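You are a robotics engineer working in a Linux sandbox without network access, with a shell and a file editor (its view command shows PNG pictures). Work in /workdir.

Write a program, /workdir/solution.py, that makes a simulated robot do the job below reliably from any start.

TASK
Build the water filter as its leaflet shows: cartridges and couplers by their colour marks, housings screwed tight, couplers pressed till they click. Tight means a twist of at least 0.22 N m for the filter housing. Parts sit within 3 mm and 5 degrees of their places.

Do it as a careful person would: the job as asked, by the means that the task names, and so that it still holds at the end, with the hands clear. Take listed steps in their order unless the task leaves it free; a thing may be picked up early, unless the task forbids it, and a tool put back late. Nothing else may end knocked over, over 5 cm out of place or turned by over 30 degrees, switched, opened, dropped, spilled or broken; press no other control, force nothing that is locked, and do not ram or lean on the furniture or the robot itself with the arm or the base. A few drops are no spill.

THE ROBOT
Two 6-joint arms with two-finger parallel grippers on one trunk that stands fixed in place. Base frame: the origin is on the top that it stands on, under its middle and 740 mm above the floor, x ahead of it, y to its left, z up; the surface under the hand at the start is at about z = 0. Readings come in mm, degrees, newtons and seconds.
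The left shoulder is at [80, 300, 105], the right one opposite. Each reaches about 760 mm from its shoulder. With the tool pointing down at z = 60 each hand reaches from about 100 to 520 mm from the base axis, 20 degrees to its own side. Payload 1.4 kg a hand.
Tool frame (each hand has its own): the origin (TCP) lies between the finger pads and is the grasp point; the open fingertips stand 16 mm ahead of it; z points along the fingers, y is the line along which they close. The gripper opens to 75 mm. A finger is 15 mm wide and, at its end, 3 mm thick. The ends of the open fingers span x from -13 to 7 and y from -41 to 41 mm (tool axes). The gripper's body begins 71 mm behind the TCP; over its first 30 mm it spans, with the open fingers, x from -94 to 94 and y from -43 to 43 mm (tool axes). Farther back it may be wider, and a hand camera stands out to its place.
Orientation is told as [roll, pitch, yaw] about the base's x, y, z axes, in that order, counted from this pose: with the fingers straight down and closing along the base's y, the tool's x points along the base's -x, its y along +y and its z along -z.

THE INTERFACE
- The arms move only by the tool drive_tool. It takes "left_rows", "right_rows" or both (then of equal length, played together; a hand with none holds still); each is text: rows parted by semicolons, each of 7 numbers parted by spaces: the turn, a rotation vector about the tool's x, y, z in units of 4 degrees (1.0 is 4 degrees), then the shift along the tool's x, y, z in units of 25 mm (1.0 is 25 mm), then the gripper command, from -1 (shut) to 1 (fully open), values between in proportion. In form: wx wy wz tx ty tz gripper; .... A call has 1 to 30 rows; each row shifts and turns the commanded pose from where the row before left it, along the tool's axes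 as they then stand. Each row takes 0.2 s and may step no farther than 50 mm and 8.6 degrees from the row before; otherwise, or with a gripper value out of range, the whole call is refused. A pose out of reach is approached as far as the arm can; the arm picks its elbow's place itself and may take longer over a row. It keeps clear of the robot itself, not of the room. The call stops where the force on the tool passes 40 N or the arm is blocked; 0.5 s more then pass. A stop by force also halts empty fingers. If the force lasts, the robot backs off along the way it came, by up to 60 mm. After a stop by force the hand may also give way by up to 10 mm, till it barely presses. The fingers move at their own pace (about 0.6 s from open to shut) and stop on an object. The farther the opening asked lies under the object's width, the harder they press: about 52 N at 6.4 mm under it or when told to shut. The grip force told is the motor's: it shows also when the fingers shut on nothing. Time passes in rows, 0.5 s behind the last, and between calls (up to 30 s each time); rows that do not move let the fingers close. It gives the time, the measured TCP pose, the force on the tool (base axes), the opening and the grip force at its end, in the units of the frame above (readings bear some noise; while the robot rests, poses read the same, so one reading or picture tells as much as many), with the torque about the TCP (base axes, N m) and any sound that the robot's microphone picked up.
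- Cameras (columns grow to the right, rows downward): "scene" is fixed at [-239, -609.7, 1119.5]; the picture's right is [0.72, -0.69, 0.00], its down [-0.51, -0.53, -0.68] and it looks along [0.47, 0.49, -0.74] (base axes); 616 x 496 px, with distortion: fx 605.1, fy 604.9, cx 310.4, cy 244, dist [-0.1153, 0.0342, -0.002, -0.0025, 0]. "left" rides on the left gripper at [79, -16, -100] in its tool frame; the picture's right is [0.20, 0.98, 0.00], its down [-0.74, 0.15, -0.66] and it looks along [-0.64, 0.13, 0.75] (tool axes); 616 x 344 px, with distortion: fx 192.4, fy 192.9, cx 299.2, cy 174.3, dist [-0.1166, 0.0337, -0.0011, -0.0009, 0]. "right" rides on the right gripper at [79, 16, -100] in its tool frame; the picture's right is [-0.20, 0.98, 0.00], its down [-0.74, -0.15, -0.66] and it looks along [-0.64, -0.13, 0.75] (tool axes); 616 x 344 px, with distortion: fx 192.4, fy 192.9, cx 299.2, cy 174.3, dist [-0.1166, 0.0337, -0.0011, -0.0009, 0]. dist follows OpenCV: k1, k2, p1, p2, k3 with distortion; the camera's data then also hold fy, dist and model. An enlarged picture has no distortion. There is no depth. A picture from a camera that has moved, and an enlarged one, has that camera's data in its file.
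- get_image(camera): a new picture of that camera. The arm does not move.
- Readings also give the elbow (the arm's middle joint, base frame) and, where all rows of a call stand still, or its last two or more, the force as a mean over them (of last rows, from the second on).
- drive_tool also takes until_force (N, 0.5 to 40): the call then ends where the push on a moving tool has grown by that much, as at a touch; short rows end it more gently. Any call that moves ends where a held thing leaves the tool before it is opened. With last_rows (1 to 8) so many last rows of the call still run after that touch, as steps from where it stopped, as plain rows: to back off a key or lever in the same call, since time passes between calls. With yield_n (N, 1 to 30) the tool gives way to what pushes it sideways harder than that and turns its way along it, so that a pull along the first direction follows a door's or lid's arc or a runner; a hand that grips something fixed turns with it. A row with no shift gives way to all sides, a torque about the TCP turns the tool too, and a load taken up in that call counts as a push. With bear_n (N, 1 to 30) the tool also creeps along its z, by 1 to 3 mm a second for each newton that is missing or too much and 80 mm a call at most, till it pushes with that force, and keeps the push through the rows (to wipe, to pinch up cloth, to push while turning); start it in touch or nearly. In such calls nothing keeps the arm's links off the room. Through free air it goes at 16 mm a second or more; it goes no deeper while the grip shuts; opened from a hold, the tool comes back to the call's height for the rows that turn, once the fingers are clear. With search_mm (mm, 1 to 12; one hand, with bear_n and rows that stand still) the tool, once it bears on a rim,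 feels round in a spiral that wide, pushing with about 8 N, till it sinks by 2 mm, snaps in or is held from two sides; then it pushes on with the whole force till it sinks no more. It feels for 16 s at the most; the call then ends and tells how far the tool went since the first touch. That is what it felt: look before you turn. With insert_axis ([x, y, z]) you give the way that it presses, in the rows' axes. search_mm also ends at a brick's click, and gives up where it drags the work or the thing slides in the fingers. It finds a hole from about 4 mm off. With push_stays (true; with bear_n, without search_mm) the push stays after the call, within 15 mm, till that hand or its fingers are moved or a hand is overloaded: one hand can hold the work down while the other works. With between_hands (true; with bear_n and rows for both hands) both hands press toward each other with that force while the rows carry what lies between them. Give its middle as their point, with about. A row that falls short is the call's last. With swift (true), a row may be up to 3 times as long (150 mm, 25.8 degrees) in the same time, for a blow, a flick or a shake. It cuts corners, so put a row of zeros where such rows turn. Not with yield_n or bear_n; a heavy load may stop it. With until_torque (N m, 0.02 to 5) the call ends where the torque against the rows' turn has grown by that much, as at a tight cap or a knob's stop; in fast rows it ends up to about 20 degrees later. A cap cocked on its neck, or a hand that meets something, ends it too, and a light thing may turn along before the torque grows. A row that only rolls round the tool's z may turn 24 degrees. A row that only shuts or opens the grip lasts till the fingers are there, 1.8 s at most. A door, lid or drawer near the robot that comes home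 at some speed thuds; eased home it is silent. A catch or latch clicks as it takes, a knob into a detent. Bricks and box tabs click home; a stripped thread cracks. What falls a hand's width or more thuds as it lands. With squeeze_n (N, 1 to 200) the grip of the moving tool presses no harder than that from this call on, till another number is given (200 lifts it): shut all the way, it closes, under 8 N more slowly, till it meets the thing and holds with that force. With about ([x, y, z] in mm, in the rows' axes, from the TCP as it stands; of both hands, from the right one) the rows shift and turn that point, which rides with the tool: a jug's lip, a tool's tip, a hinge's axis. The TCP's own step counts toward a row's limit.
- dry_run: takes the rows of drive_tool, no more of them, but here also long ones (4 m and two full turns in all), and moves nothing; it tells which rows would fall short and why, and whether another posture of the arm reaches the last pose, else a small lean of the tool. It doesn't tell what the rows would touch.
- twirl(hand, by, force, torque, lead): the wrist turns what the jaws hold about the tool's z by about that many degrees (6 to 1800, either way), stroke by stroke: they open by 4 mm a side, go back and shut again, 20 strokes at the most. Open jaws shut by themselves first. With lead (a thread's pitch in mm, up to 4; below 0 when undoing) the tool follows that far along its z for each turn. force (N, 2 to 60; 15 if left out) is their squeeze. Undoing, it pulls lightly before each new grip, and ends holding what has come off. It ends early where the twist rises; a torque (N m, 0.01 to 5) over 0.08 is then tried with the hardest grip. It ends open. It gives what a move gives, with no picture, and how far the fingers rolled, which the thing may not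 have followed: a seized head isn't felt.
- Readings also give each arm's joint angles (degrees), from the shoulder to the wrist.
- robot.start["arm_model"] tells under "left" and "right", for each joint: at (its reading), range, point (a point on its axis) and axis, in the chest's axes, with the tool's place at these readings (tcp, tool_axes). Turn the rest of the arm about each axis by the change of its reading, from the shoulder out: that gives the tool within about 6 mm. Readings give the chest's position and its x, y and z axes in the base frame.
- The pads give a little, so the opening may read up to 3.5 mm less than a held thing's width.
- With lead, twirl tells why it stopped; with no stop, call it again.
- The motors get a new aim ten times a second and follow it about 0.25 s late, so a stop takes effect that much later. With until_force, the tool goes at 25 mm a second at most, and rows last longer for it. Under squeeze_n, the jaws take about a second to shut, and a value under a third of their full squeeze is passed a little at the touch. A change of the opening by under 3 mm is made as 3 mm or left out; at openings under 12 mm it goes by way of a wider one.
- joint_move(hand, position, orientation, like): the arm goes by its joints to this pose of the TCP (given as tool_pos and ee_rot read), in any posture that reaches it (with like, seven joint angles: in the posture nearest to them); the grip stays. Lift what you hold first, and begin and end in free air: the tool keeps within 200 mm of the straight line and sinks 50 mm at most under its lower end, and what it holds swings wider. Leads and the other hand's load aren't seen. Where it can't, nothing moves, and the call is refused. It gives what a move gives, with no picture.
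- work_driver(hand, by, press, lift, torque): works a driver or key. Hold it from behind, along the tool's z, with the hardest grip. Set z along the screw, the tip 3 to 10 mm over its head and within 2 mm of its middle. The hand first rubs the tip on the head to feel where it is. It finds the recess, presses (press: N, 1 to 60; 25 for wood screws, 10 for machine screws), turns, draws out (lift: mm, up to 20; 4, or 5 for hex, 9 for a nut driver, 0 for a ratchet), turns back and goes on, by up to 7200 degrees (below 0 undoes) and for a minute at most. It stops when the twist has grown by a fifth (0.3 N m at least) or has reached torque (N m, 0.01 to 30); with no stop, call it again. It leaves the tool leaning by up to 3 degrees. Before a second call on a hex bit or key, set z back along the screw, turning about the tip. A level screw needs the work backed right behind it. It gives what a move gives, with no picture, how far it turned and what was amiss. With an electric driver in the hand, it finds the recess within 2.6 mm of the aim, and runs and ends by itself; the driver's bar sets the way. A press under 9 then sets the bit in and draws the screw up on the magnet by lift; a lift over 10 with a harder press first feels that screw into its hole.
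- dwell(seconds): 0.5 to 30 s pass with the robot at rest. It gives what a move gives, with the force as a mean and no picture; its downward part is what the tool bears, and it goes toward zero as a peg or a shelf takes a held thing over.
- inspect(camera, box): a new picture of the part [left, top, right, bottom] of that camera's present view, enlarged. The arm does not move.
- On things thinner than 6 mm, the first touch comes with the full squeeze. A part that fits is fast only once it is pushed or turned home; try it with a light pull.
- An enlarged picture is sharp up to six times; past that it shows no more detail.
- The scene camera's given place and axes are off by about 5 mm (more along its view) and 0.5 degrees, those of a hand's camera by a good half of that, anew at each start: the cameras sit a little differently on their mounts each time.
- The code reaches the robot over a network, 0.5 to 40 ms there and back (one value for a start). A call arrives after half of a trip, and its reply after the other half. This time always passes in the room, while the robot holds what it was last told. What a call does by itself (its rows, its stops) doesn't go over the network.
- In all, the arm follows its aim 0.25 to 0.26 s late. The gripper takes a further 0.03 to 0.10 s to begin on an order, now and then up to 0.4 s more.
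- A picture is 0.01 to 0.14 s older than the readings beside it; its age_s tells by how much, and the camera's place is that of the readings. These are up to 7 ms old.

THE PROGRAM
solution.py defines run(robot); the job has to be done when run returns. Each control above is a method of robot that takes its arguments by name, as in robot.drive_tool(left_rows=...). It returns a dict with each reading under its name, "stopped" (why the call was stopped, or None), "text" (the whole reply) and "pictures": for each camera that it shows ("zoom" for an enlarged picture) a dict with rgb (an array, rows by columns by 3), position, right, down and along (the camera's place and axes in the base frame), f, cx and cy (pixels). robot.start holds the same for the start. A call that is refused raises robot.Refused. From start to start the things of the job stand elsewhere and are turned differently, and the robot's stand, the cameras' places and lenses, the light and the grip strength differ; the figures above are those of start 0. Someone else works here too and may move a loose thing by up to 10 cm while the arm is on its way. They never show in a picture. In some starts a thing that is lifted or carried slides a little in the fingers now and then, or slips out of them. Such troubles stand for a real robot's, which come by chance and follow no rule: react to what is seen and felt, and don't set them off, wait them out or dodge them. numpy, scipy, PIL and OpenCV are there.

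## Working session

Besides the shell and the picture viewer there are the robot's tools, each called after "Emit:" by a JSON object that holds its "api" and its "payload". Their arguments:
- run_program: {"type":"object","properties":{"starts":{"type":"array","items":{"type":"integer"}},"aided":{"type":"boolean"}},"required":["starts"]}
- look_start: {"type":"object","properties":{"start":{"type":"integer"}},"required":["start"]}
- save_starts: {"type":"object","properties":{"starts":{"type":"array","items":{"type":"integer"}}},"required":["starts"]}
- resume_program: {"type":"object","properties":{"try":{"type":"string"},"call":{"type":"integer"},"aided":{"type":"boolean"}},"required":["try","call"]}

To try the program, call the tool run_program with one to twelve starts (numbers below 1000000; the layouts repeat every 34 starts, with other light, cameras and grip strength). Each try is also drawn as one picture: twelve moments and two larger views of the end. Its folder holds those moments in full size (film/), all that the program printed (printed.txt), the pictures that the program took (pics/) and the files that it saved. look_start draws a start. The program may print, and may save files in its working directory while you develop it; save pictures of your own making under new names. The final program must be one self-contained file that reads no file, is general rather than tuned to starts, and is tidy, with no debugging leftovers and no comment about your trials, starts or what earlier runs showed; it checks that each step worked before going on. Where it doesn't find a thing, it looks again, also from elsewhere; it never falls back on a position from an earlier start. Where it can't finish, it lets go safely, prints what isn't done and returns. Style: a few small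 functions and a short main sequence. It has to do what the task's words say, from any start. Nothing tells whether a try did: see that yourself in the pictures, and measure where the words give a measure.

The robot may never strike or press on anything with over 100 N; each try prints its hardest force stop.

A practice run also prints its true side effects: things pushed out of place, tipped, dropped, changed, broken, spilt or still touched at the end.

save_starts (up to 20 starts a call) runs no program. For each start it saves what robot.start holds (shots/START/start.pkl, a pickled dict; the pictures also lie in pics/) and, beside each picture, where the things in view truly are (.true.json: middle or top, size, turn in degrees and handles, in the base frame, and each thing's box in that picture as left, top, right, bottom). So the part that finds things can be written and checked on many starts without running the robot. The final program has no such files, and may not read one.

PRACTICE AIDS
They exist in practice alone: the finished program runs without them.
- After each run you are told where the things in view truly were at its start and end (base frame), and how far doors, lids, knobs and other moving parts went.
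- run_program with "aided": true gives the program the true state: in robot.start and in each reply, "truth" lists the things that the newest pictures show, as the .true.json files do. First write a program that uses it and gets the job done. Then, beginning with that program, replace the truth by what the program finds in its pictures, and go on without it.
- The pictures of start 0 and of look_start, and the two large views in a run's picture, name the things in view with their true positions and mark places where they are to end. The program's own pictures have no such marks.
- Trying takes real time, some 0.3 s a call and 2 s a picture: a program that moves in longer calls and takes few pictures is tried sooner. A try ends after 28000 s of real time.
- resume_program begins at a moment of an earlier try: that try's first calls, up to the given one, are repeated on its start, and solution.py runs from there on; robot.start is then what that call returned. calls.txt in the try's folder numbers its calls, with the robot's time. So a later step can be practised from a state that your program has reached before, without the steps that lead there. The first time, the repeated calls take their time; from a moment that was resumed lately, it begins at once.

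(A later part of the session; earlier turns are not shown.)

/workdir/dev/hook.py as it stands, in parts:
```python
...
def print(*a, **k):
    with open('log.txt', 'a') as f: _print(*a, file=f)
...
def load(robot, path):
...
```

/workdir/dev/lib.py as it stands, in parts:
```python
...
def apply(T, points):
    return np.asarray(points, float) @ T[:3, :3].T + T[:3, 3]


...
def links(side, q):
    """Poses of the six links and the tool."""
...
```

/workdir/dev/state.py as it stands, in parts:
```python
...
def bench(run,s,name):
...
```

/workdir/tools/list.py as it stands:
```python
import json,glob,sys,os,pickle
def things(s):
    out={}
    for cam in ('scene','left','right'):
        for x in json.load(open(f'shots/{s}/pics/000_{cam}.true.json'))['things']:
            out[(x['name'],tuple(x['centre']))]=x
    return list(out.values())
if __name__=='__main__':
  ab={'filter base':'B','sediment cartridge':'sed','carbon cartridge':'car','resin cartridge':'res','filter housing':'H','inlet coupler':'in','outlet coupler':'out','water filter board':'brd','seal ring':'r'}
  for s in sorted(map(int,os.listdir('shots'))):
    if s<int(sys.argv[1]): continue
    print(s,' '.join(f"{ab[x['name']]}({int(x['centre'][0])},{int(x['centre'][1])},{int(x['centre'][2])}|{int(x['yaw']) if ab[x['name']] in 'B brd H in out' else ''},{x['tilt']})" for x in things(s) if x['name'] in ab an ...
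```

```bash
cd /workdir && cat src/7_moves.py src/8_job.py
```

```text
# ------------------------------------------------------- taking and putting

SQUEEZE = {'ring': 10, 'cartridge': 25, 'housing': 30, 'coupler': 40}
# Heights above the base: at which a part meets what it goes over, at which it is let go, at which it then rests.
MOUTH = {'ring': 14.5, 'cartridge': 19, 'housing': 12, 'coupler': 23}
LET_GO = {'ring': 14.5, 'cartridge': 0, 'housing': 9, 'coupler': 5}
REST = {'ring': 0, 'cartridge': 0, 'housing': 9, 'coupler': 5}
PITCH, TURNS, SCREWED = 3, 720, 3       # the housing's thread, the degrees that it runs, its height when tight
TIGHT = 0.42                            # N m over what free turning reads; 0.22 are asked for


def see_base(bench, view):
    """The base's pose as a hand's camera sees it, which holds for that hand's posture."""
    others = bench.things(bench.base, bench.board, bench.fittings, *bench.seated())
    spread = (8, 8, 5, 1, 1, 2)
    base, _ = search(view, [bench.assembly()], 12, others, spread=spread)
    base, score = max((fit(view, base.at(base.T @ shift(x)), spread, others, (4, 3, 2, 2)) for x in (-3.5, 0, 3.5)),
                      key=lambda found: found[1])
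    if score < LIKELY:
        raise Trouble('the base is no longer in its place')
    move = gap(bench.base.T, base.T)
    bench.move_base(around(bench.base.T[:3, 3], twist(move * (1, 1, 0, 0, 0, 1))) @ bench.base.T)
    return base.T


def see_held(arm, view=None):
    """Measures how the held part sits between the fingers; it may have slid or swung along the pads."""
    view = (view or arm.look(apply(arm.T @ arm.hold, arm.held.points), 15)).within(arm.T)
    part, meant = arm.held.at(arm.hold), inv(arm.grasp.T)
    square = around(meant[:3, 3], twist(gap(meant, arm.hold) * (1, 0, 1, 0, 1, 0))) @ meant
    kept, score = fit(view, part, (1, 1, 1, 0.3, 0.1, 0.3), (), (3, 2, 2))
    fits = [(kept, score + 0.04)]
    for T in (square, square @ shift(z=-7), square @ shift(z=7), turn(y=-10) @ square, turn(y=10) @ square):
        coarse, _ = fit(view, part.at(T), (5, 0.02, 5, 0.02, 8, 0.02), (), (12, 9, 7, 5, 3), 0.7)
        fits.append(fit(view, coarse, (2, 1, 2, 1, 2, 1)))
    found, score = max(fits, key=lambda fitted: fitted[1])
    if score < FAINT:
        raise Trouble(f'the {part.name} is not seen in the hand')
    arm.hold = aligned(found.T, arm.hold)
    return found, score



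def approach(bench, arm, part, grasp, where):
    """Brings the open fingers around a part that should be in the pose where."""
    bench.make_way(arm)
    part.T, arm.width = where, grasp.opening
    bench.travel(arm, arm.solve(backed(where @ grasp.T, 60)))
    for distance, least in ((20, LIKELY), (0, FAINT)):
        if not bench.confirm(part, arm, least):
            raise Trouble(f'the {part.name} is no longer in its place')
        if norm(part.centre - part.at(where).centre) > 18 or lean(part.T, where) > 12:
            raise Trouble(f'the {part.name} lies elsewhere')
        arm.settle(backed(part.T @ grasp.T, distance), 1.5 + distance / 10, tries=4)


def pick(bench, arm, part, grasp, where):
    approach(bench, arm, part, grasp, where)
    arm.grip(0, SQUEEZE[part.kind])
    arm.held, arm.hold, arm.grasp, arm.source = part, inv(arm.T) @ part.T, grasp, part.T
    arm.withdraw(raised(arm.T, max(40, RISE[part.kind] * (bench.floor(part.centre) == BASE_TOP))))
    see_held(arm)


def let_go(arm, opening):
    """Opens the fingers and draws them back."""
    if arm.held:
        arm.held.T, arm.held = arm.T @ arm.hold, None
    arm.grip(opening)
    arm.withdraw(backed(arm.T, 60))


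def put_down(bench, arm, poses):
    """Puts the held part on the table, in one of some poses."""
    part, where = arm.held, best_pose(bench, arm, poses)
    bench.travel(arm, arm.solve(raised(where, 40) @ inv(arm.hold)))
    with contextlib.suppress(Trouble):
        see_held(arm)
    arm.settle(raised(where, 14) @ inv(arm.hold), 2.5, tries=3)
    arm.glide(raised(where, -6) @ inv(arm.hold), 4)
    arm.relax()
    let_go(arm, arm.grasp.opening)
    bench.confirm(part, arm)



def align(bench, arm, goal, height, within=0.8):
    """Brings the held part to a height above a pose that is told in the base's axes; gives the base's pose."""
    for _ in range(4):
        view = arm.look(np.vstack([apply(arm.T @ arm.hold, arm.held.points), apply(bench.base.T, goal[:3, 3])]), 60)
        see_held(arm, view)
        view.screens.append(arm.held.at(arm.T @ arm.hold))
        base = see_base(bench, view)
        if arm.settle(arm.above(base @ goal @ inv(arm.hold), height), within, arm.hold[:3, 3], 5) < 1.6 * within:
            break
    return base


def hook_on(bench, arm, grasp, goal):
    """Lowers a ring's far side beside the neck and pulls it close, so that the ring can drop home."""
    out = np.array([0, -2 * np.sign(grasp.aside), 0])
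    base = align(bench, arm, goal @ shift(*out) @ grasp.dip, 9)
    arm.check(arm.dip(9.5))
    arm.settle(shift(*(base @ goal)[:3, :3] @ (-1.4 * out)) @ arm.T, 1.2, tries=2)


def slip_on(bench, arm, goal):
    """Lowers the held part over its spigot, neck or nipple till it rests."""
    kind = arm.held.kind
    if kind == 'housing':
        base = align(bench, arm, raised(goal, 88), 8, 2)
        arm.check(arm.glide(base @ raised(goal, 12) @ inv(arm.hold), 6))
    for _ in range(3):
        base = align(bench, arm, raised(goal, MOUTH[kind] - LET_GO[kind]), 7)
        arm.check(arm.dip(11))
        for height in np.linspace(MOUTH[kind] - LET_GO[kind] - 4, -8, 4)[1:]:
            arm.check(arm.glide(base @ raised(goal, height) @ inv(arm.hold), 4, give=12))
        arm.relax()
        if (inv(base @ goal) @ arm.T @ arm.hold)[2, 3] < 6:
            return
        arm.withdraw(raised(arm.T, 10))
    raise Trouble(f'the {arm.held.name} does not go on')


def sits(bench, part, seat, arm=None):
    """Looks whether a part rests in a seat, and notes its pose."""
    part.seat = None
    view = bench.look(apply(bench.base.T @ seat, part.points), 60 if arm else 20, arm)
    there = part.at((see_base(bench, view) if arm else bench.base.T) @ seat)
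    fits = [search(view, [there], 8, bench.things(part))]
    for spin in SPINS[::3] if part.kind == 'ring' else ():
        askew, score = search(view, [part.at(there.T @ spin @ shift(0, 3, 6) @ turn(x=-13))], 8, bench.things(part))
        fits.append((askew, score - 0.05))
    found, score = max(fits, key=lambda fitted: fitted[1])
    off, ray = found.centre - there.centre, found.centre - view.eye
    off -= ray * np.clip(off[:2] @ ray[:2] / (ray[:2] @ ray[:2]), -0.012, 0.012)       # its distance is less sure
    part.T, part.lost = found.T, score < LIKELY
    if not part.lost and norm(off[:2]) < 3 and -8 < off[2] < 4.5 and lean(there.T, found.T) < 5:
        part.seat, part.T = seat, bench.base.T @ seat
    return part.seat is not None



def carry(bench, move, seat):
    """Makes a move: to the seat, or to the table for a new grip."""
    _, part, arm, grasp, start, ends, seating = move
    pick(bench, arm, part, grasp, start)
    if not seating:
        return put_down(bench, arm, ends)
    goal, clicks = inv(bench.base.T) @ best_pose(bench, arm, ends, True), arm.clicks
    bench.travel(arm, arm.solve(raised(bench.base.T @ goal @ grasp.dip, RISE[part.kind]) @ inv(arm.hold)))
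    if part.kind == 'ring':
        hook_on(bench, arm, grasp, goal)
    else:
        slip_on(bench, arm, goal)
    let_go(arm, grasp.opening)
    if not sits(bench, part, seat, arm):
        raise Trouble(f'the {part.name} does not sit right')
    part.fast, part.turned = part.kind == 'coupler' and arm.clicks > clicks, 0


def screw(bench, housing):
    """Turns a housing down, stroke by stroke, till it takes the twist."""
    arm, grasp, start, span = plan_strokes(bench, housing)
    approach(bench, arm, housing, grasp, start)
    start, before, free, firm = housing.T, housing.turned, [], False

    def path(*angles):
        sunk = PITCH / 360 * (min(housing.turned, TURNS) - min(before, TURNS))
        poses = start @ shift(z=-sunk) @ hinge(2, -np.array(angles)) @ grasp.T
        return arm.solve(poses, np.sign(arm.solve(poses[-1]) - arm.q))

    def twist_felt():
        return arm.felt('ft_torque')[2] - np.median(free or 0.2)

    while housing.turned < max(before, TURNS) + 400:
        arm.grip(0, 45 if firm else 25)
        if arm.opening < 30:
            raise Trouble('the fingers missed the knob')
        if firm:
            for angle in range(2, 32, 2):
                arm.check(arm.follow(path(angle, angle, angle), give=15))
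                if tight := twist_felt() > TIGHT:
                    break
            firm = False
        else:
            stopped = arm.follow(path(*range(5, span + 1, 5)), give=15, until_torque=0.3)
            tight, firm = False, bool(stopped) or twist_felt() > 0.2
            free += [] if firm else [arm.felt('ft_torque')[2]]
        angle = -heading(inv(start) @ arm.T @ inv(grasp.T))
        if tight and housing.turned < 0.7 * TURNS:
            arm.follow(path(*np.linspace(angle, -10, 8)), give=15)
            raise Trouble('the housing binds before it is down')
        housing.turned += max(angle, 5)
        housing.fast = housing.turned > 180
        arm.relax()
        if tight:
            housing.seat = shift(housing.seat[0, 3], 0, SCREWED)
            return let_go(arm, grasp.opening)
        arm.grip(grasp.opening)
        arm.check(arm.follow(path(*np.linspace(angle, 0, int(abs(angle) / 7) + 3)[1:])))
        arm.resync()
        arm.settle(arm.pose(path(0)[0]), 2, tries=3)
    housing.fast = False
    raise Trouble('the housing does not get tight')


def press(bench, coupler):
    """Pushes a coupler down, harder and harder, till it clicks."""
    if coupler.fast:
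        return
    arm, grasp, where = plan_press(bench, coupler)
    approach(bench, arm, coupler, grasp, where)
    arm.grip(0, 50)
    q, clicks = arm.q, arm.clicks
    for force in range(9, 49, 3):
        stopped = arm.send([q - force * arm.yielding(q)] * 3, give=30)
        if arm.clicks > clicks or stopped or arm.felt('force')[2] > 37:
            break
    coupler.fast = arm.clicks > clicks
    arm.relax()
    let_go(arm, grasp.opening)
    if not coupler.fast:
        raise Trouble(f'the {coupler.name} did not click')


# ------------------------------------------------------------------ the job

def free_hand(bench, arm):
    """Puts down what a hand holds, and takes it out of the way."""
    if arm.parked:
        return
    arm.relax()
    if part := arm.held:
        with contextlib.suppress(Trouble):
            height = (arm.T @ arm.hold)[2, 3] - BASE_TOP - LET_GO[part.kind]
            arm.withdraw(raised(arm.T, np.clip(RISE[part.kind] - height, 10, 120)))
            if arm.opening > 1:
                source = [arm.source[None]] * (bench.floor(arm.source[:3, 3]) < BASE_TOP)
                put_down(bench, arm, np.vstack(source + resting_states(bench, part)))
        if arm.held:
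            let_go(arm, arm.grasp.opening)
            part.T, part.lost = None, True
    elif bench.clearance(arm, arm.balls(arm.q[None], arm.opening))[0] < 25:
        let_go(arm, max(arm.width, min(arm.opening + 16, OPEN)))
    bench.park(arm)



def persist(bench, step, *arguments, tries=6):
    """Tries a step till it works; after a setback the hands are freed and the base is looked for anew."""
    for setbacks in range(tries):
        try:
            if setbacks:
                for arm in bench.arms:
                    free_hand(bench, arm)
                bench.find_base()
            return step(bench, *arguments, setbacks)
        except (Trouble, ValueError, bench.robot.Refused) as trouble:
            last = trouble
    raise Trouble(last)


def look_round(bench, _):
    bench.find_board()
    bench.find_base()
    for ring, x in zip(bench.parts, RESTS):
        ring.T = bench.board.T @ shift(x, -105, REST_TOP)
        bench.confirm(ring, least=SURE['ring'])
    bench.survey([])


def calibrate(bench, arm, _):
    before = bench.base.T
    bench.calibrate(arm)
    bench.find_base()
    if norm(gap(before, bench.base.T)) > 5:
        raise Trouble('the base was moved')


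def install(bench, name, x, setbacks):
    """Gets a part of that name into its place along the base."""
    parts = [part for part in bench.parts if part.name == name]
    kind = parts[0].kind
    seat = shift(x, 0, REST[kind])
    if setbacks:
        away, part = min(((25 if part.lost else norm((part.T - bench.base.T @ seat)[:2, 3]), part) for part in parts),
                         key=lambda pair: pair[0])
        if away <= 25 and not part.fast:
            sits(bench, part, seat)
    for _ in range(4):
        if part := next((p for p in parts if p.seat is not None and p.seat[0, 3] == x), None):
            return {'housing': screw, 'coupler': press}[kind](bench, part) if kind in ('housing', 'coupler') else None
        bench.refresh()
        if bench.missing():
            bench.survey([part for part in parts if part.lost])
        moves = [plan(bench, part, bench.base.T @ shift(x, 0, LET_GO[kind]), setbacks)
                 for part in parts if part.seat is None and not part.lost]
        carry(bench, cheapest(moves, f'no {name} can be found and brought to its place'), seat)
    raise Trouble(f'the {name} could not be gripped so that it goes on')



def steps(bench):
    """The leaflet's steps, as a part's name and its place along the base."""
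    colours = max(itertools.permutations(range(3)), key=lambda order: bench.marks[range(3), order].sum())
    return ([('black ring', x) for x in NECKS] + [(f'{CARTRIDGES[c]} cartridge', x) for c, x in zip(colours, NECKS)]
            + [('white housing', x) for x in NECKS] + [(f'{colour} coupler', x) for colour, x in NIPPLES.items()])


def run(robot):
    bench, done = Bench(robot), 0
    try:
        for arm in bench.arms:
            arm.rise()
        persist(bench, look_round)
        for arm in bench.arms:
            persist(bench, calibrate, arm)
        for name, x in steps(bench):
            persist(bench, install, name, x)
            done += 1
    except (Trouble, robot.Refused) as trouble:
        print(f'Stopped: {trouble}. Not done:', ', '.join(name for name, _ in steps(bench)[done:]))
    for arm in bench.arms:
        with contextlib.suppress(Trouble, robot.Refused):
            free_hand(bench, arm)
```

```bash
cd /workdir && cat dev/hook.py dev/state.py dev/undump.py tools/build.sh tools/ed.py tools/lg.sh tools/fm.py; ls dev; nproc; free -g
```

```text
# ------------------------------------------------------------ dev only
import pickle, time, traceback, os, functools
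np.set_printoptions(precision=2, suppress=True, linewidth=170)
_n, _print, BENCH, QUIET, VERBOSE = [0], print, [], [], False
def print(*a, **k):
    with open('log.txt', 'a') as f: _print(*a, file=f)
def clock(): return max(a.reply['clock'] for a in BENCH[0].arms) if BENCH else 0
def draw(view, things, others=(), txt=''):
    im = np.ascontiguousarray(np.clip(view.rgb, 0, 255).astype('u1'))
    for t in things:
        p, u, n, c, _ = outline(view, t, [*others, *view.screens])
        if len(u) == 0: continue
        d, w = match_edges(view, u, n, c, 2)
        for a, b, e in zip(u, w, d): cv2.circle(im, (int(a[0] + .5), int(a[1] + .5)), 1, (0, 255, 0) if b > .3 and abs(e) < 1.5 else (255, 0, 255), -1)
    _n[0] += 1
    cv2.putText(im, f'{_n[0]} {txt}', (4, 20), 0, .6, (255, 255, 0), 2)
    cv2.imwrite(f'f{_n[0]:03d}.jpg', im[..., ::-1], [1, 80])
def plain(t):
    if isinstance(t.solids[0], Balls): return ('balls', np.c_[t.solids[0].centres, t.solids[0].radii], t.T)
    if t.name == 'fingers': return ('fingers', 2 * abs(t.points[:, 1]).min() - .4, t.T)
    if t.name == 'base': return ('base', [(p.name, p.seat) for p in BENCH[0].seated()] if len(t.solids) > 14 else [], t.T)
    return (t.name, None, t.T)
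def dump(kind, view, thing, others):
    jpg = cv2.imencode('.jpg', np.clip(view.rgb / 1.3, 0, 255).astype('u1'), [1, 93])[1]
    pickle.dump(dict(kind=kind, jpg=jpg, f=view.f, middle=view.middle, T=view.T, screens=[plain(t) for t in view.screens],
                     thing=plain(thing), others=[plain(t) for t in others]), open(f'v{_n[0] + 1:03d}.pkl', 'wb'))
_search = search
def search(view, guesses, reach, others=(), tries=4, spread=None):
    t, s = _search(view, guesses, reach, others, tries, spread)
    if tries != 3 and not QUIET:
        dump('search', view, guesses[0], others); draw(view, [t], others, f'{t.name} {s:.2f}')
        print(f'  f{_n[0]} {t.name} n{len(guesses)} s{s:.2f} at', t.centre.round(1), 'moved', (t.centre - guesses[0].centre).round(1), 'lean %.1f' % lean(t.T, np.eye(4)))
    return t, s
_note = Arm.note
def note(self, reply):
    new = reply is not getattr(self, 'reply', None); _note(self, reply)
    if new and reply is not self.robot.start and (reply['stopped'] or 'short' in reply['text'] or 'heard' in reply['text']):
        extra = ' | '.join(l for l in reply['text'].splitlines() if not l.startswith(('left_', 'right_', 'chest', 'clock', 'left joints', 'right joints')))
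        print('   !', self.name, reply['clock'], 'aim-q', self.aim - self.q, 'F', reply[self.name + '_force'], extra[:300])
Arm.note = note
_jump = Arm.jump
_send = Arm.send
def send(self, aims, give=5, **o):
    self.before = None; r = _send(self, aims, give, **o)
    if r == 'it fell short': print('   ! short', self.name, 'q', self.q, 'aim-q', self.before, 'goal', aims[-1], len(aims))
    return r
Arm.send = send
def jump(self, q):
    self.before = self.aim - self.q
    try: _jump(self, q)
    except self.robot.Refused as e: print('   ! refused', self.name, str(e)[:150]); raise
Arm.jump = jump
def save(b, name):
    st = dict(arms=[(a.errors, a.lens, a.aim, a.width, a.lag, a.mount, a.camera.lens, a.camera.gain, a.hold, b.parts.index(a.held) if a.held else None) for a in b.arms],
              scene=(b.scene.T, b.scene.fix, b.scene.gain, b.scene.lens), T=[t.T for t in (b.base, b.board, b.fittings, b.leaflet, *b.parts)],
              seat=[p.seat for p in b.parts], turned=[p.turned for p in b.parts], flags=[(p.lost, p.fast) for p in b.parts], held=[(a.grasp.__dict__ if a.grasp else None, a.source) for a in b.arms], clock=clock(), marks=b.marks, parked=[a.parked for a in b.arms], random=b.random)
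    slim = lambda lens: {**lens, 'rgb': np.zeros(lens['rgb'].shape, 'u1')[:1, :1], 'shape': lens['rgb'].shape}
    st['arms'] = [(*s[:6], slim(s[6]), *s[7:]) for s in st['arms']]; st['scene'] = (*st['scene'][:3], slim(st['scene'][3]))
    pickle.dump(st, open(name + '.pkl', 'wb'))
def load(robot, path):
    st = pickle.load(open(path, 'rb'))
    fat = lambda lens: {**lens, 'rgb': np.zeros(lens['shape'], 'u1')} if 'shape' in lens else lens
    robot.start['pictures'] = dict(scene=fat(st['scene'][3]), left=fat(st['arms'][0][6]), right=fat(st['arms'][1][6]))
    b = Bench(robot)
    for a, s, parked in zip(b.arms, st['arms'], st['parked']):
        a.errors, a.lens, a.aim, a.width, a.lag, a.mount, a.camera.lens, a.camera.gain, a.hold, held = s
        a.camera.lens = fat(a.camera.lens); a.held = None if held is None else b.parts[held]; a.note(robot.start); a.parked = parked
    b.scene.T, b.scene.fix, b.scene.gain, _ = st['scene']; b.marks, b.random = st['marks'], st['random']
    for t, T in zip((b.base, b.board, b.fittings, b.leaflet, *b.parts), st['T']): t.T = T
    for p, s, f in zip(b.parts, st["seat"], st.get("flags", [(T is None, False) for T in st["T"][4:]])): p.seat, (p.lost, p.fast) = s, f
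    return b
_init = Bench.__init__
def init(self, robot): _init(self, robot); BENCH[:] = [self]
Bench.__init__ = init
_see_held = see_held
def see_held(arm, view=None):
    view = view or arm.look(apply(arm.T @ arm.hold, arm.held.points), 15); h = arm.hold; dump('held', view.within(arm.T), arm.held.at(h), [])
    try: t, s = _see_held(arm, view)
    except Trouble: draw(view.within(arm.T), [arm.held.at(h)], (), 'held lost'); print(f'  f{_n[0]} held lost, opening', arm.opening); raise
    draw(view.within(arm.T), [t], (), f'held {t.name} {s:.2f}')
    print(f'  f{_n[0]} held {t.name} s{s:.2f} change', gap(h, arm.hold).round(1), 'opening', arm.opening)
    return t, s
_see_base = see_base
def see_base(b, view):
    others = b.things(b.base, b.board, b.fittings, *b.seated()); A = b.assembly(); dump('base', view, A, others); QUIET.append(1); T0 = b.base.T
    try: T = _see_base(b, view)
    except Trouble: draw(view, [A], others, 'base lost'); print(f'  f{_n[0]} base lost'); raise
    finally: QUIET.pop()
    s = fit(view, A.at(T), [1e-3] * 6, others, (2,))[1]
    draw(view, [A.at(T)], others, 'base %.2f' % s); print(f'  f{_n[0]} base s{s:.2f} change', gap(T0, T).round(1))
    return T
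def snap(b, points, margin, txt='', arm=None):
    v = b.look(np.atleast_2d(points), margin, arm); draw(v, [], (), txt); print(f'  f{_n[0]} snap', txt)
def state(arm, txt=''):
    r, h = arm.reply, arm.name
    print(f"   {txt} t={r['clock']} p", arm.T[:3, 3].round(1), 'F', r[h + '_force'], 'M', r[h + '_ft_torque'], 'open', r[h + '_opening'], r[h + '_grasp_force'], 'lead', arm.aim - arm.q)
_settle, _nudge = Arm.settle, Arm.nudge
def nudge(self, step):
    q = self.q; _nudge(self, step); self.tries += 1
    if VERBOSE: print('       nudge', step, 'did', self.q - q)
def settle(self, T, within=0.8, point=(0, 0, 0), tries=8):
    self.tries = 0; s = _settle(self, T, within, point, tries); print('     settle %.1f' % s, self.tries, 'miss', gap(T @ shift(*point), self.T @ shift(*point)).round(1)); return s
Arm.settle, Arm.nudge = settle, nudge
_relax = Arm.relax
def relax(self):
    if not hasattr(self, 'tries') or sys._getframe(1).f_code.co_name != 'settle': state(self, 'relax ' + sys._getframe(1).f_code.co_name)
    _relax(self)
import sys
Arm.relax = relax
def truth(b, *names, cam='scene'):
    r = b.robot.get_image(camera=cam)
    for t in r.get('truth', []):
        if any(n in t['name'] for n in names): print('      truth', t['name'], t['centre'], 'yaw', t.get('yaw'), 'tilt', t.get('tilt'), t.get('foot_top_z'))
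def logged(f, tell):
    @functools.wraps(f)
    def g(*a, **k):
        print(f'[{clock():.0f}s cpu{time.process_time():.0f}] {f.__name__}', tell(*a, **k))
        try: r = f(*a, **k)
        except Exception as e:
            if not hasattr(e, 'told'):
                e.told = 1; print(f'[{clock():.0f}s] TROUBLE in {f.__name__}: {type(e).__name__} {str(e)[:200]}', '<', ' < '.join(t.name for t in traceback.extract_tb(e.__traceback__)[:0:-1]))
            raise
        if r is not None: print(f'    {f.__name__} ->', r)
        return r
    return g
def tell_install(b, name, x, k):
    _s[0] += 1; save(b, f's{_s[0]:02d}'); return f'{name} x={x} setbacks={k} state s{_s[0]:02d} at {clock()}'
_s = [0]
install = logged(install, tell_install)
carry = logged(carry, lambda b, m, s: f'{m.part.name} at {m.part.centre.round()} up={m.part.upright} {m.arm.name} h{m.grasp.T[2, 3]:.0f} tilt {m.grasp.tilt} cost {m.cost:.1f} ' + ('seat' if m.seating else f'-> table {m.ends[0][:3, 3].round()} up={m.ends[0][2, 2] > .9}'))
_screw = screw
def screw(b, h):
    try: _screw(b, h)
    finally: print('    screw turned %.0f' % h.turned)
screw, press, free_hand = logged(screw, lambda *a: ''), logged(press, lambda *a: ''), logged(free_hand, lambda b, a: a.name)
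look_round, calibrate = logged(look_round, lambda *a: ''), logged(calibrate, lambda b, a, k: a.name)
Bench.survey = logged(Bench.survey, lambda b, w: [p.name for p in b.missing()])
Bench.find_base = logged(Bench.find_base, lambda b: '')
_sits = sits
def sits(b, part, seat, arm=None):
    r = _sits(b, part, seat, arm); print('    sits', part.name, r); return r
_run = run
def run(robot):
    try: _run(robot)
    except Exception: print(traceback.format_exc())
    b = BENCH[0]; print(f'[{clock():.0f}s cpu{time.process_time():.0f}] END', b.marks.round(1).tolist())
    for a in b.arms: print(a.name, a.errors.round(1).tolist(), a.lens[:3, 3])
from undump import *
class R: pass
def bench(run,s,name):
    r=R(); r.start=pickle.load(open(f'/workdir/shots/{s%34}/start.pkl','rb')); b=Bench(r)
    st=pickle.load(open(f'/workdir/runs/{run}_start{s}/{name}.pkl','rb'))
    for a,x,pk in zip(b.arms,st['arms'],st['parked']):
        a.errors,a.lens,a.aim,a.width,a.lag,a.mount=x[:6]; a.q=a.aim; a.T=a.pose(a.q); a.parked=pk
    b.scene.T,b.scene.fix=st['scene'][:2]; b.marks=st['marks']
    for t,T in zip((b.base,b.board,b.fittings,b.leaflet,*b.parts),st['T']): t.T=T
    for p,x,f in zip(b.parts,st['seat'],st['flags']): p.seat,(p.lost,p.fast)=x,f
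    return b
def near(b,a,q,opening,n=4):
    B=a.balls(np.array(q,float),opening); out=[]
    for t in b.things():
        d=t.distance(B[:-UPPER_ARM,:3])-B[:-UPPER_ARM,3]; i=d.argmin(); out.append((round(d[i]),t.name,i-len(B),B[i].round()))
    own=cdist(B[:-14,:3],B[-12:,:3])-B[:-14,3:]-B[-12:,3]; i,j=np.unravel_index(own.argmin(),own.shape)
    print('TCP',a.pose(np.array(q,float))[:3,3].round(),'z',a.pose(np.array(q,float))[:3,2],'own',own.min().round(),i-len(B),j-12,B[i].round())
    for o in sorted(out,key=lambda o:o[0])[:n]: print('   ',o)
import sys,pickle,glob,re,importlib,os; sys.path+=['/workdir/dev','/workdir/tools']
import numpy as np, cv2
from mont import mont
np.set_printoptions(precision=2,suppress=True,linewidth=170)
L=importlib.import_module(os.environ.get('LIB','lib')); globals().update({k:v for k,v in vars(L).items() if not k.startswith('__')})
KINDS={t.name:t for t in (make_base(),make_board(),make_fittings(),make_leaflet(),make_stand(),*make_parts())}
def thing(p):
    n,e,T=p
    if n=='base' and e:
        class B: base=KINDS['base'].at(T); seated=staticmethod(lambda:[seat(KINDS[k],s) for k,s in e])
        return Bench.assembly(B)
    return (Thing('arm',[Balls(e)]) if n=='balls' else make_fingers(e) if n=='fingers' else KINDS[n]).at(T)
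def seat(p,s): p=p.at(None); p.seat=s; return p
def path(key):
    r,n=key.split(':'); return f'/workdir/runs/{r.replace("_","_start")}/v{int(n):03d}.pkl'
def undump(f):
    d=pickle.load(open(path(f) if ':' in f else f,'rb'))
    return View(np.float32(cv2.imdecode(d['jpg'],1))*1.3,d['f'],d['middle'],d['T'],[thing(p) for p in d['screens']]),thing(d['thing']),[thing(p) for p in d['others']],d['kind']
def index(pattern):
    """key, kind, name, hand?, old score, guesses"""
    out=[]
    for d in sorted(glob.glob(f'/workdir/runs/{pattern}')):
        lines={int(m[1]):m[2] for m in re.finditer(r'^  f(\d+) (.*)',open(d+'/log.txt').read(),re.M)}
        for f in sorted(glob.glob(d+'/v*.pkl')):
            n=int(f.split('/v')[-1][:-4]); x=pickle.load(open(f,'rb')); l=lines.get(n,''); s=re.search(r' s(\d\.\d+)',l); g=re.search(r' n(\d+) ',l)
            out.append((d.split('/')[-1].replace('_start','_')+f':{n}',x['kind'],x['thing'][0],any(p[0]=='fingers' for p in x['screens']),float(s[1]) if s else 0,int(g[1]) if g else 1))
    return out
def pic(view,things,others=(),txt=''):
    im=np.ascontiguousarray(np.clip(view.rgb,0,255).astype('u1'))
    for t in things:
        p,u,n,c,_=outline(view,t,[*others,*view.screens])
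        if len(u)==0: continue
        d,w=match_edges(view,u,n,c,2)
        for a,b,e in zip(u,w,d): cv2.circle(im,(int(a[0]+.5),int(a[1]+.5)),1,(0,255,0) if b>.25 and abs(e)<1.5 else (255,0,255),-1)
    cv2.putText(im,txt,(4,20),0,.6,(255,255,0),2); return im
def show(ims,cols=3,scale=.9): mont(ims,'/workdir/pics/a.jpg',cols,scale)
#!/bin/bash
cd /workdir; cat src/*.py "$@" > solution.py; cat src/*.py > dev/lib.py
import glob
def sub(*pairs):
    """Replace each old text (must occur exactly once in src/) by the new one."""
    files={f:open(f).read() for f in glob.glob('/workdir/src/*.py')}
    for old,new in zip(pairs[::2],pairs[1::2]):
        hits=[f for f,s in files.items() for _ in range(s.count(old))]
        assert len(hits)==1,(len(hits),old)
        files[hits[0]]=files[hits[0]].replace(old,new)
    for f,s in files.items(): open(f,'w').write(s)
def func(name,new,indent='    ',file='*'):
    """Replace a whole def by new text."""
    import re
    hits=[]
    for f in glob.glob(f'/workdir/src/{file}*.py'):
        s=open(f).read()
        hits+=[(f,s,m) for m in re.finditer(rf'^{indent}def {name}\(.*\n(?:(?:{indent} .*)?\n)*?(?=\n*(?:^{indent}\S|^\S|\Z))',s,re.M)]
    assert len(hits)==1,(name,len(hits))
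    f,s,m=hits[0]; open(f,'w').write(s[:m.start()]+new.lstrip('\n')+s[m.end():])
#!/bin/bash
# lg.sh run start [pattern]
grep -E "${3:-TROUBLE|Stopped|  ! |carry|END}" /workdir/runs/$1_start$2/log.txt | grep -vE 'torque grew|left the tool; the comm.*|heard: snap$' | sed -E 's/ cpu[0-9]+//; s/TROUBLE in [a-z_]+: Trouble/TROUBLE/; s/ < carry$//; s/\[ +/[/g; s/  +/ /g; s/\. / /g' | cut -c1-${W:-170}
import sys; sys.path+=['/workdir/tools']
from mont import mont
import glob
# fm.py run:n,n,n run:n ...  [cols scale]
F=[];cols,scale=3,.8
for a in sys.argv[1:]:
    if ':' not in a: cols,scale=int(a.split(',')[0]),float(a.split(',')[1]); continue
    r,ns=a.split(':'); d=glob.glob(f'/workdir/runs/{r}*')[0] if '_' not in r else '/workdir/runs/'+r.replace('_','_start')
    for n in ns.split(','):
        if '-' in n: F+=[f'{d}/f{i:03d}.jpg' for i in range(int(n.split('-')[0]),int(n.split('-')[1])+1)]
        else: F.append(f'{d}/f{int(n):03d}.jpg')
mont(F,'/workdir/pics/a.jpg',cols,scale)
dims.py
ev.py
ev2.py
ev3.py
ev4.py
hook.py
i43.pkl
i44.pkl
lib.py
lib0.py
off.py
r1.py
state.py
t1.py
t2.py
t3.py
undump.py
why.py
world.py
2
               total        used        free      shared  buff/cache   available
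Mem:               3           0           3           0           0           3
Swap:              0           0           0
```

```bash
cd /workdir; cat dev/world.py; ls runs/045_start16 | head -30; ls runs | tail -30
```

```text
from undump import *
import time
from list import things
NAMES={'seal ring':[0,1,2],'sediment cartridge':[3],'carbon cartridge':[4],'resin cartridge':[5],'filter housing':[6,7,8],'inlet coupler':[9],'outlet coupler':[10]}
class R: pass
def world(s,rng):
    os.chdir('/workdir')
    r=R(); r.start=pickle.load(open(f'/workdir/shots/{s}/start.pkl','rb')); b=Bench(r); free={k:list(v) for k,v in NAMES.items()}
    T=things(s)
    for t in T:
        F=shift(*t['centre'][:2])@turn(z=t['yaw'])
        if t['name']=='filter base': b.base.T=raised(F,BASE_TOP)
        if t['name']=='water filter board': b.board.T=b.fittings.T=F
        if t['name']=='water filter leaflet': b.leaflet.T=F@shift(0,-96)
    for p,x in zip(b.parts,RESTS): p.T=b.board.T@shift(x,-105,21)
    for t in T:
        if t['name'] in free and t['name']!='seal ring':
            p=b.parts[free[t['name']].pop(0)]; x,y,z=t['centre']
            if t['tilt']<10: p.T=standing(p,x,y,z-p.length/2).T; continue
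            for k in range(200):
                p.T=lying(p,x,y,z-p.radius,rng.uniform(0,360)).T
                ax=apply(p.T,np.linspace((0,0,10),(0,0,p.length-10),6))
                if min(o.distance(ax).min() for o in b.things(p,b.board,b.fittings))>p.radius: break
    for p in b.parts:
        if p.T is None: p.T=(standing(p,250,b.board.centre[1]+300,9) if p.kind=='cartridge' else lying(p,190,b.board.centre[1]+(170 if p.colour=='red' else -170),0,rng.uniform(0,360))).T
        p.lost=False
    for a in b.arms: a.q=a.aim=PARKS[0]; a.T=a.pose(a.q); a.parked=True
    b.marks=np.array([[0,1,0],[1,0,0],[0,0,1.]])
    return b
def whole(s,seed=0):
    rng=np.random.default_rng(s+100*seed); b=world(s,rng); out=[]; t0=time.time()
    for name,x in steps(b):
        parts=[p for p in b.parts if p.name==name and p.seat is None]; kind=parts[0].kind; txt=kind[:3]+':'
        for k in range(4):
            try: m=cheapest([plan(b,p,b.base.T@shift(x,0,LET_GO[kind]),0) for p in parts],'')
            except Trouble: txt+='FAIL '; p=parts[0]; break
            p=m.part; c=rate(b,m.arm,p,[m.grasp],m.ends,m.seating)[:,0]; p.T=m.ends[c.argmin()]
            txt+=f"{m.arm.name[0]}{m.grasp.T[2,3]:.0f}/{m.grasp.tilt}({m.cost:.0f}){'' if m.seating else 'U' if p.upright else 'L'} "
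            if m.seating: break
        p.seat=shift(x,0,REST[kind]); p.T=b.base.T@p.seat
        try:
            if kind=='housing': a,g,_,span=plan_strokes(b,p); txt+=f'S{a.name[0]}{g.tilt}/{span} '
            if kind=='coupler': a,g,_=plan_press(b,p); txt+=f'P{a.name[0]}{g.tilt} '
        except Trouble: txt+='NOFIX '
        out.append(txt)
    print(s,f'{time.time()-t0:.0f}s',''.join(out),flush=True)
if __name__=='__main__':
    for s in map(int,sys.argv[1:]): whole(s)
calls.txt
f001.jpg
f002.jpg
f003.jpg
f004.jpg
f005.jpg
f006.jpg
f007.jpg
f008.jpg
f009.jpg
f010.jpg
f011.jpg
f012.jpg
f013.jpg
f014.jpg
f015.jpg
f016.jpg
f017.jpg
f018.jpg
f019.jpg
f020.jpg
f021.jpg
f022.jpg
f023.jpg
f024.jpg
f025.jpg
f026.jpg
f027.jpg
f028.jpg
f029.jpg
038_start3
039_start3
040_start3
041_start3
042_start3
043_start0
043_start1
043_start2
043_start3
043_start5
043_start6
044_start0
044_start1
044_start2
044_start3
044_start5
044_start6
045_start0
045_start12
045_start13
045_start16
045_start17
045_start21
045_start23
045_start26
045_start30
045_start31
045_start33
045_start7
046_start30
```

```bash
cd /workdir && cp -r src src_old3 && tools/build.sh dev/hook.py && cat > /tmp/a.py <<'E'
import sys; sys.path+=['/workdir/dev']
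from state import *
b=bench('045',30,'s14')
a=b.arms[0]
for q in ([35.93,10.06,114.63,60.29,81.98,31.09],[37.27,23.12,96.63,77.14,78.85,20.66]):
    q=np.array(q); L_=links(1,q+a.errors[1]); W=L_[3]
    print('J5 point',apply(W,(0,0,74)),'wrist x',W[:3,0])
    for p in b.parts:
        if p.kind=='housing': print('  knob top in wrist frame',apply(inv(W)@p.T,(0,0,128)))
D=pickle.load(open('/workdir/runs/046_start30/dry.pkl','rb'))
print(len(D),type(D[0][0]),np.shape(D[0][0]))
for p,t in D[:150]:
    if 'body' in t: print(t[:260]); break
E
python3 /tmp/a.py; cat dev/r1.py
```

```text
J5 point [299.06 128.42 194.81] wrist x [-0.81  0.58  0.13]
  knob top in wrist frame [-97.54  24.67  84.88]
  knob top in wrist frame [-146.85  -44.27   78.49]
  knob top in wrist frame [-196.16 -113.21   72.11]
J5 point [334.68  92.96 200.68] wrist x [-0.75  0.57  0.33]
  knob top in wrist frame [-52.07  33.78  86.7 ]
  knob top in wrist frame [-100.51  -33.98   69.75]
  knob top in wrist frame [-148.95 -101.74   52.8 ]
150 <class 'numpy.ndarray'> (25, 6)
left hand would fall short: row 23, 24, 25 (row 23: the arm would meet the robot's body; short by 13.0 mm and 3.0 degrees; no clear posture reaches the last pose from here; it does with the tool turned by [-14.0, 4.0, 3.0] degrees about the base axes)

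def run(robot):
    b = load(robot, '/workdir/runs/045_start30/s14.pkl'); arm = b.arms[0]
    send0 = Arm.send
    def spy(self, aims, give=5, **o):
        r = send0(self, aims, 12, **o)
        if abs(self.aim - self.q).max() > 5 and not seen:
            seen.append(1); state(self, 'blocked')
            snap(b, self.T[:3, 3] + (30, 0, 90), 170, 'blocked')
            other = b.arms[1]; other.parked = False
            other.swing(ALOFT)
            eye = np.array([230., -170, 200]); best = None
            q = b.random.uniform((-50, -25, 45, -20, 45, -100), (100, 45, 140, 84, 140, 100), (60000, 6)); E = other.pose(q) @ other.mount
            cost = norm(E[:, :3, 3] - eye, axis=1) + 300 * norm(E[:, :3, 2] - unit(np.array([300., 120, 60]) - eye), axis=1)
            q = q[cost.argsort()[:300]]; q = q[b.clearance(other, other.balls(q, OPEN)) > 25][0]
            b.travel(other, q); snap(b, self.T[:3, 3] + (50, 0, 90), 130, 'blocked', other); state(self, 'blocked')
            raise SystemError
        return r
    seen = []; Arm.send = spy
    try: install(b, 'red coupler', 148, 0)
    except Exception: print(traceback.format_exc()[-300:])
    Arm.send = send0
    arm.relax(); let_go(arm, 40); b.park(b.arms[1]); b.travel(arm, ALOFT); arm.resync()
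    rng, out = np.random.default_rng(1), []
    while len(out) < 150:
        q = rng.uniform((-10, -40, 30, -60, 10, -115), (110, 70, 170, 86, 170, 115)); B = arm.balls(q, OPEN)
        own = (cdist(B[:-14, :3], B[-5:, :3]) - B[:-14, 3:] - B[-5:, 3]).min()
        if not (min(own, (b.stand.distance(B[:-5, :3]) - B[:-5, 3]).min()) < 0 and (B[:, 2] - B[:, 3]).min() > 0): continue
        rows, path = arm.rows(np.linspace(arm.aim, q, 26)[1:])
        if len(rows) > 30: continue
        try: out.append((np.array(path), robot.dry_run(left_rows=';'.join(rows))['text']))
        except robot.Refused as e: out.append((np.array(path), 'refused ' + str(e)))
    pickle.dump(out, open('dry.pkl', 'wb'))
```

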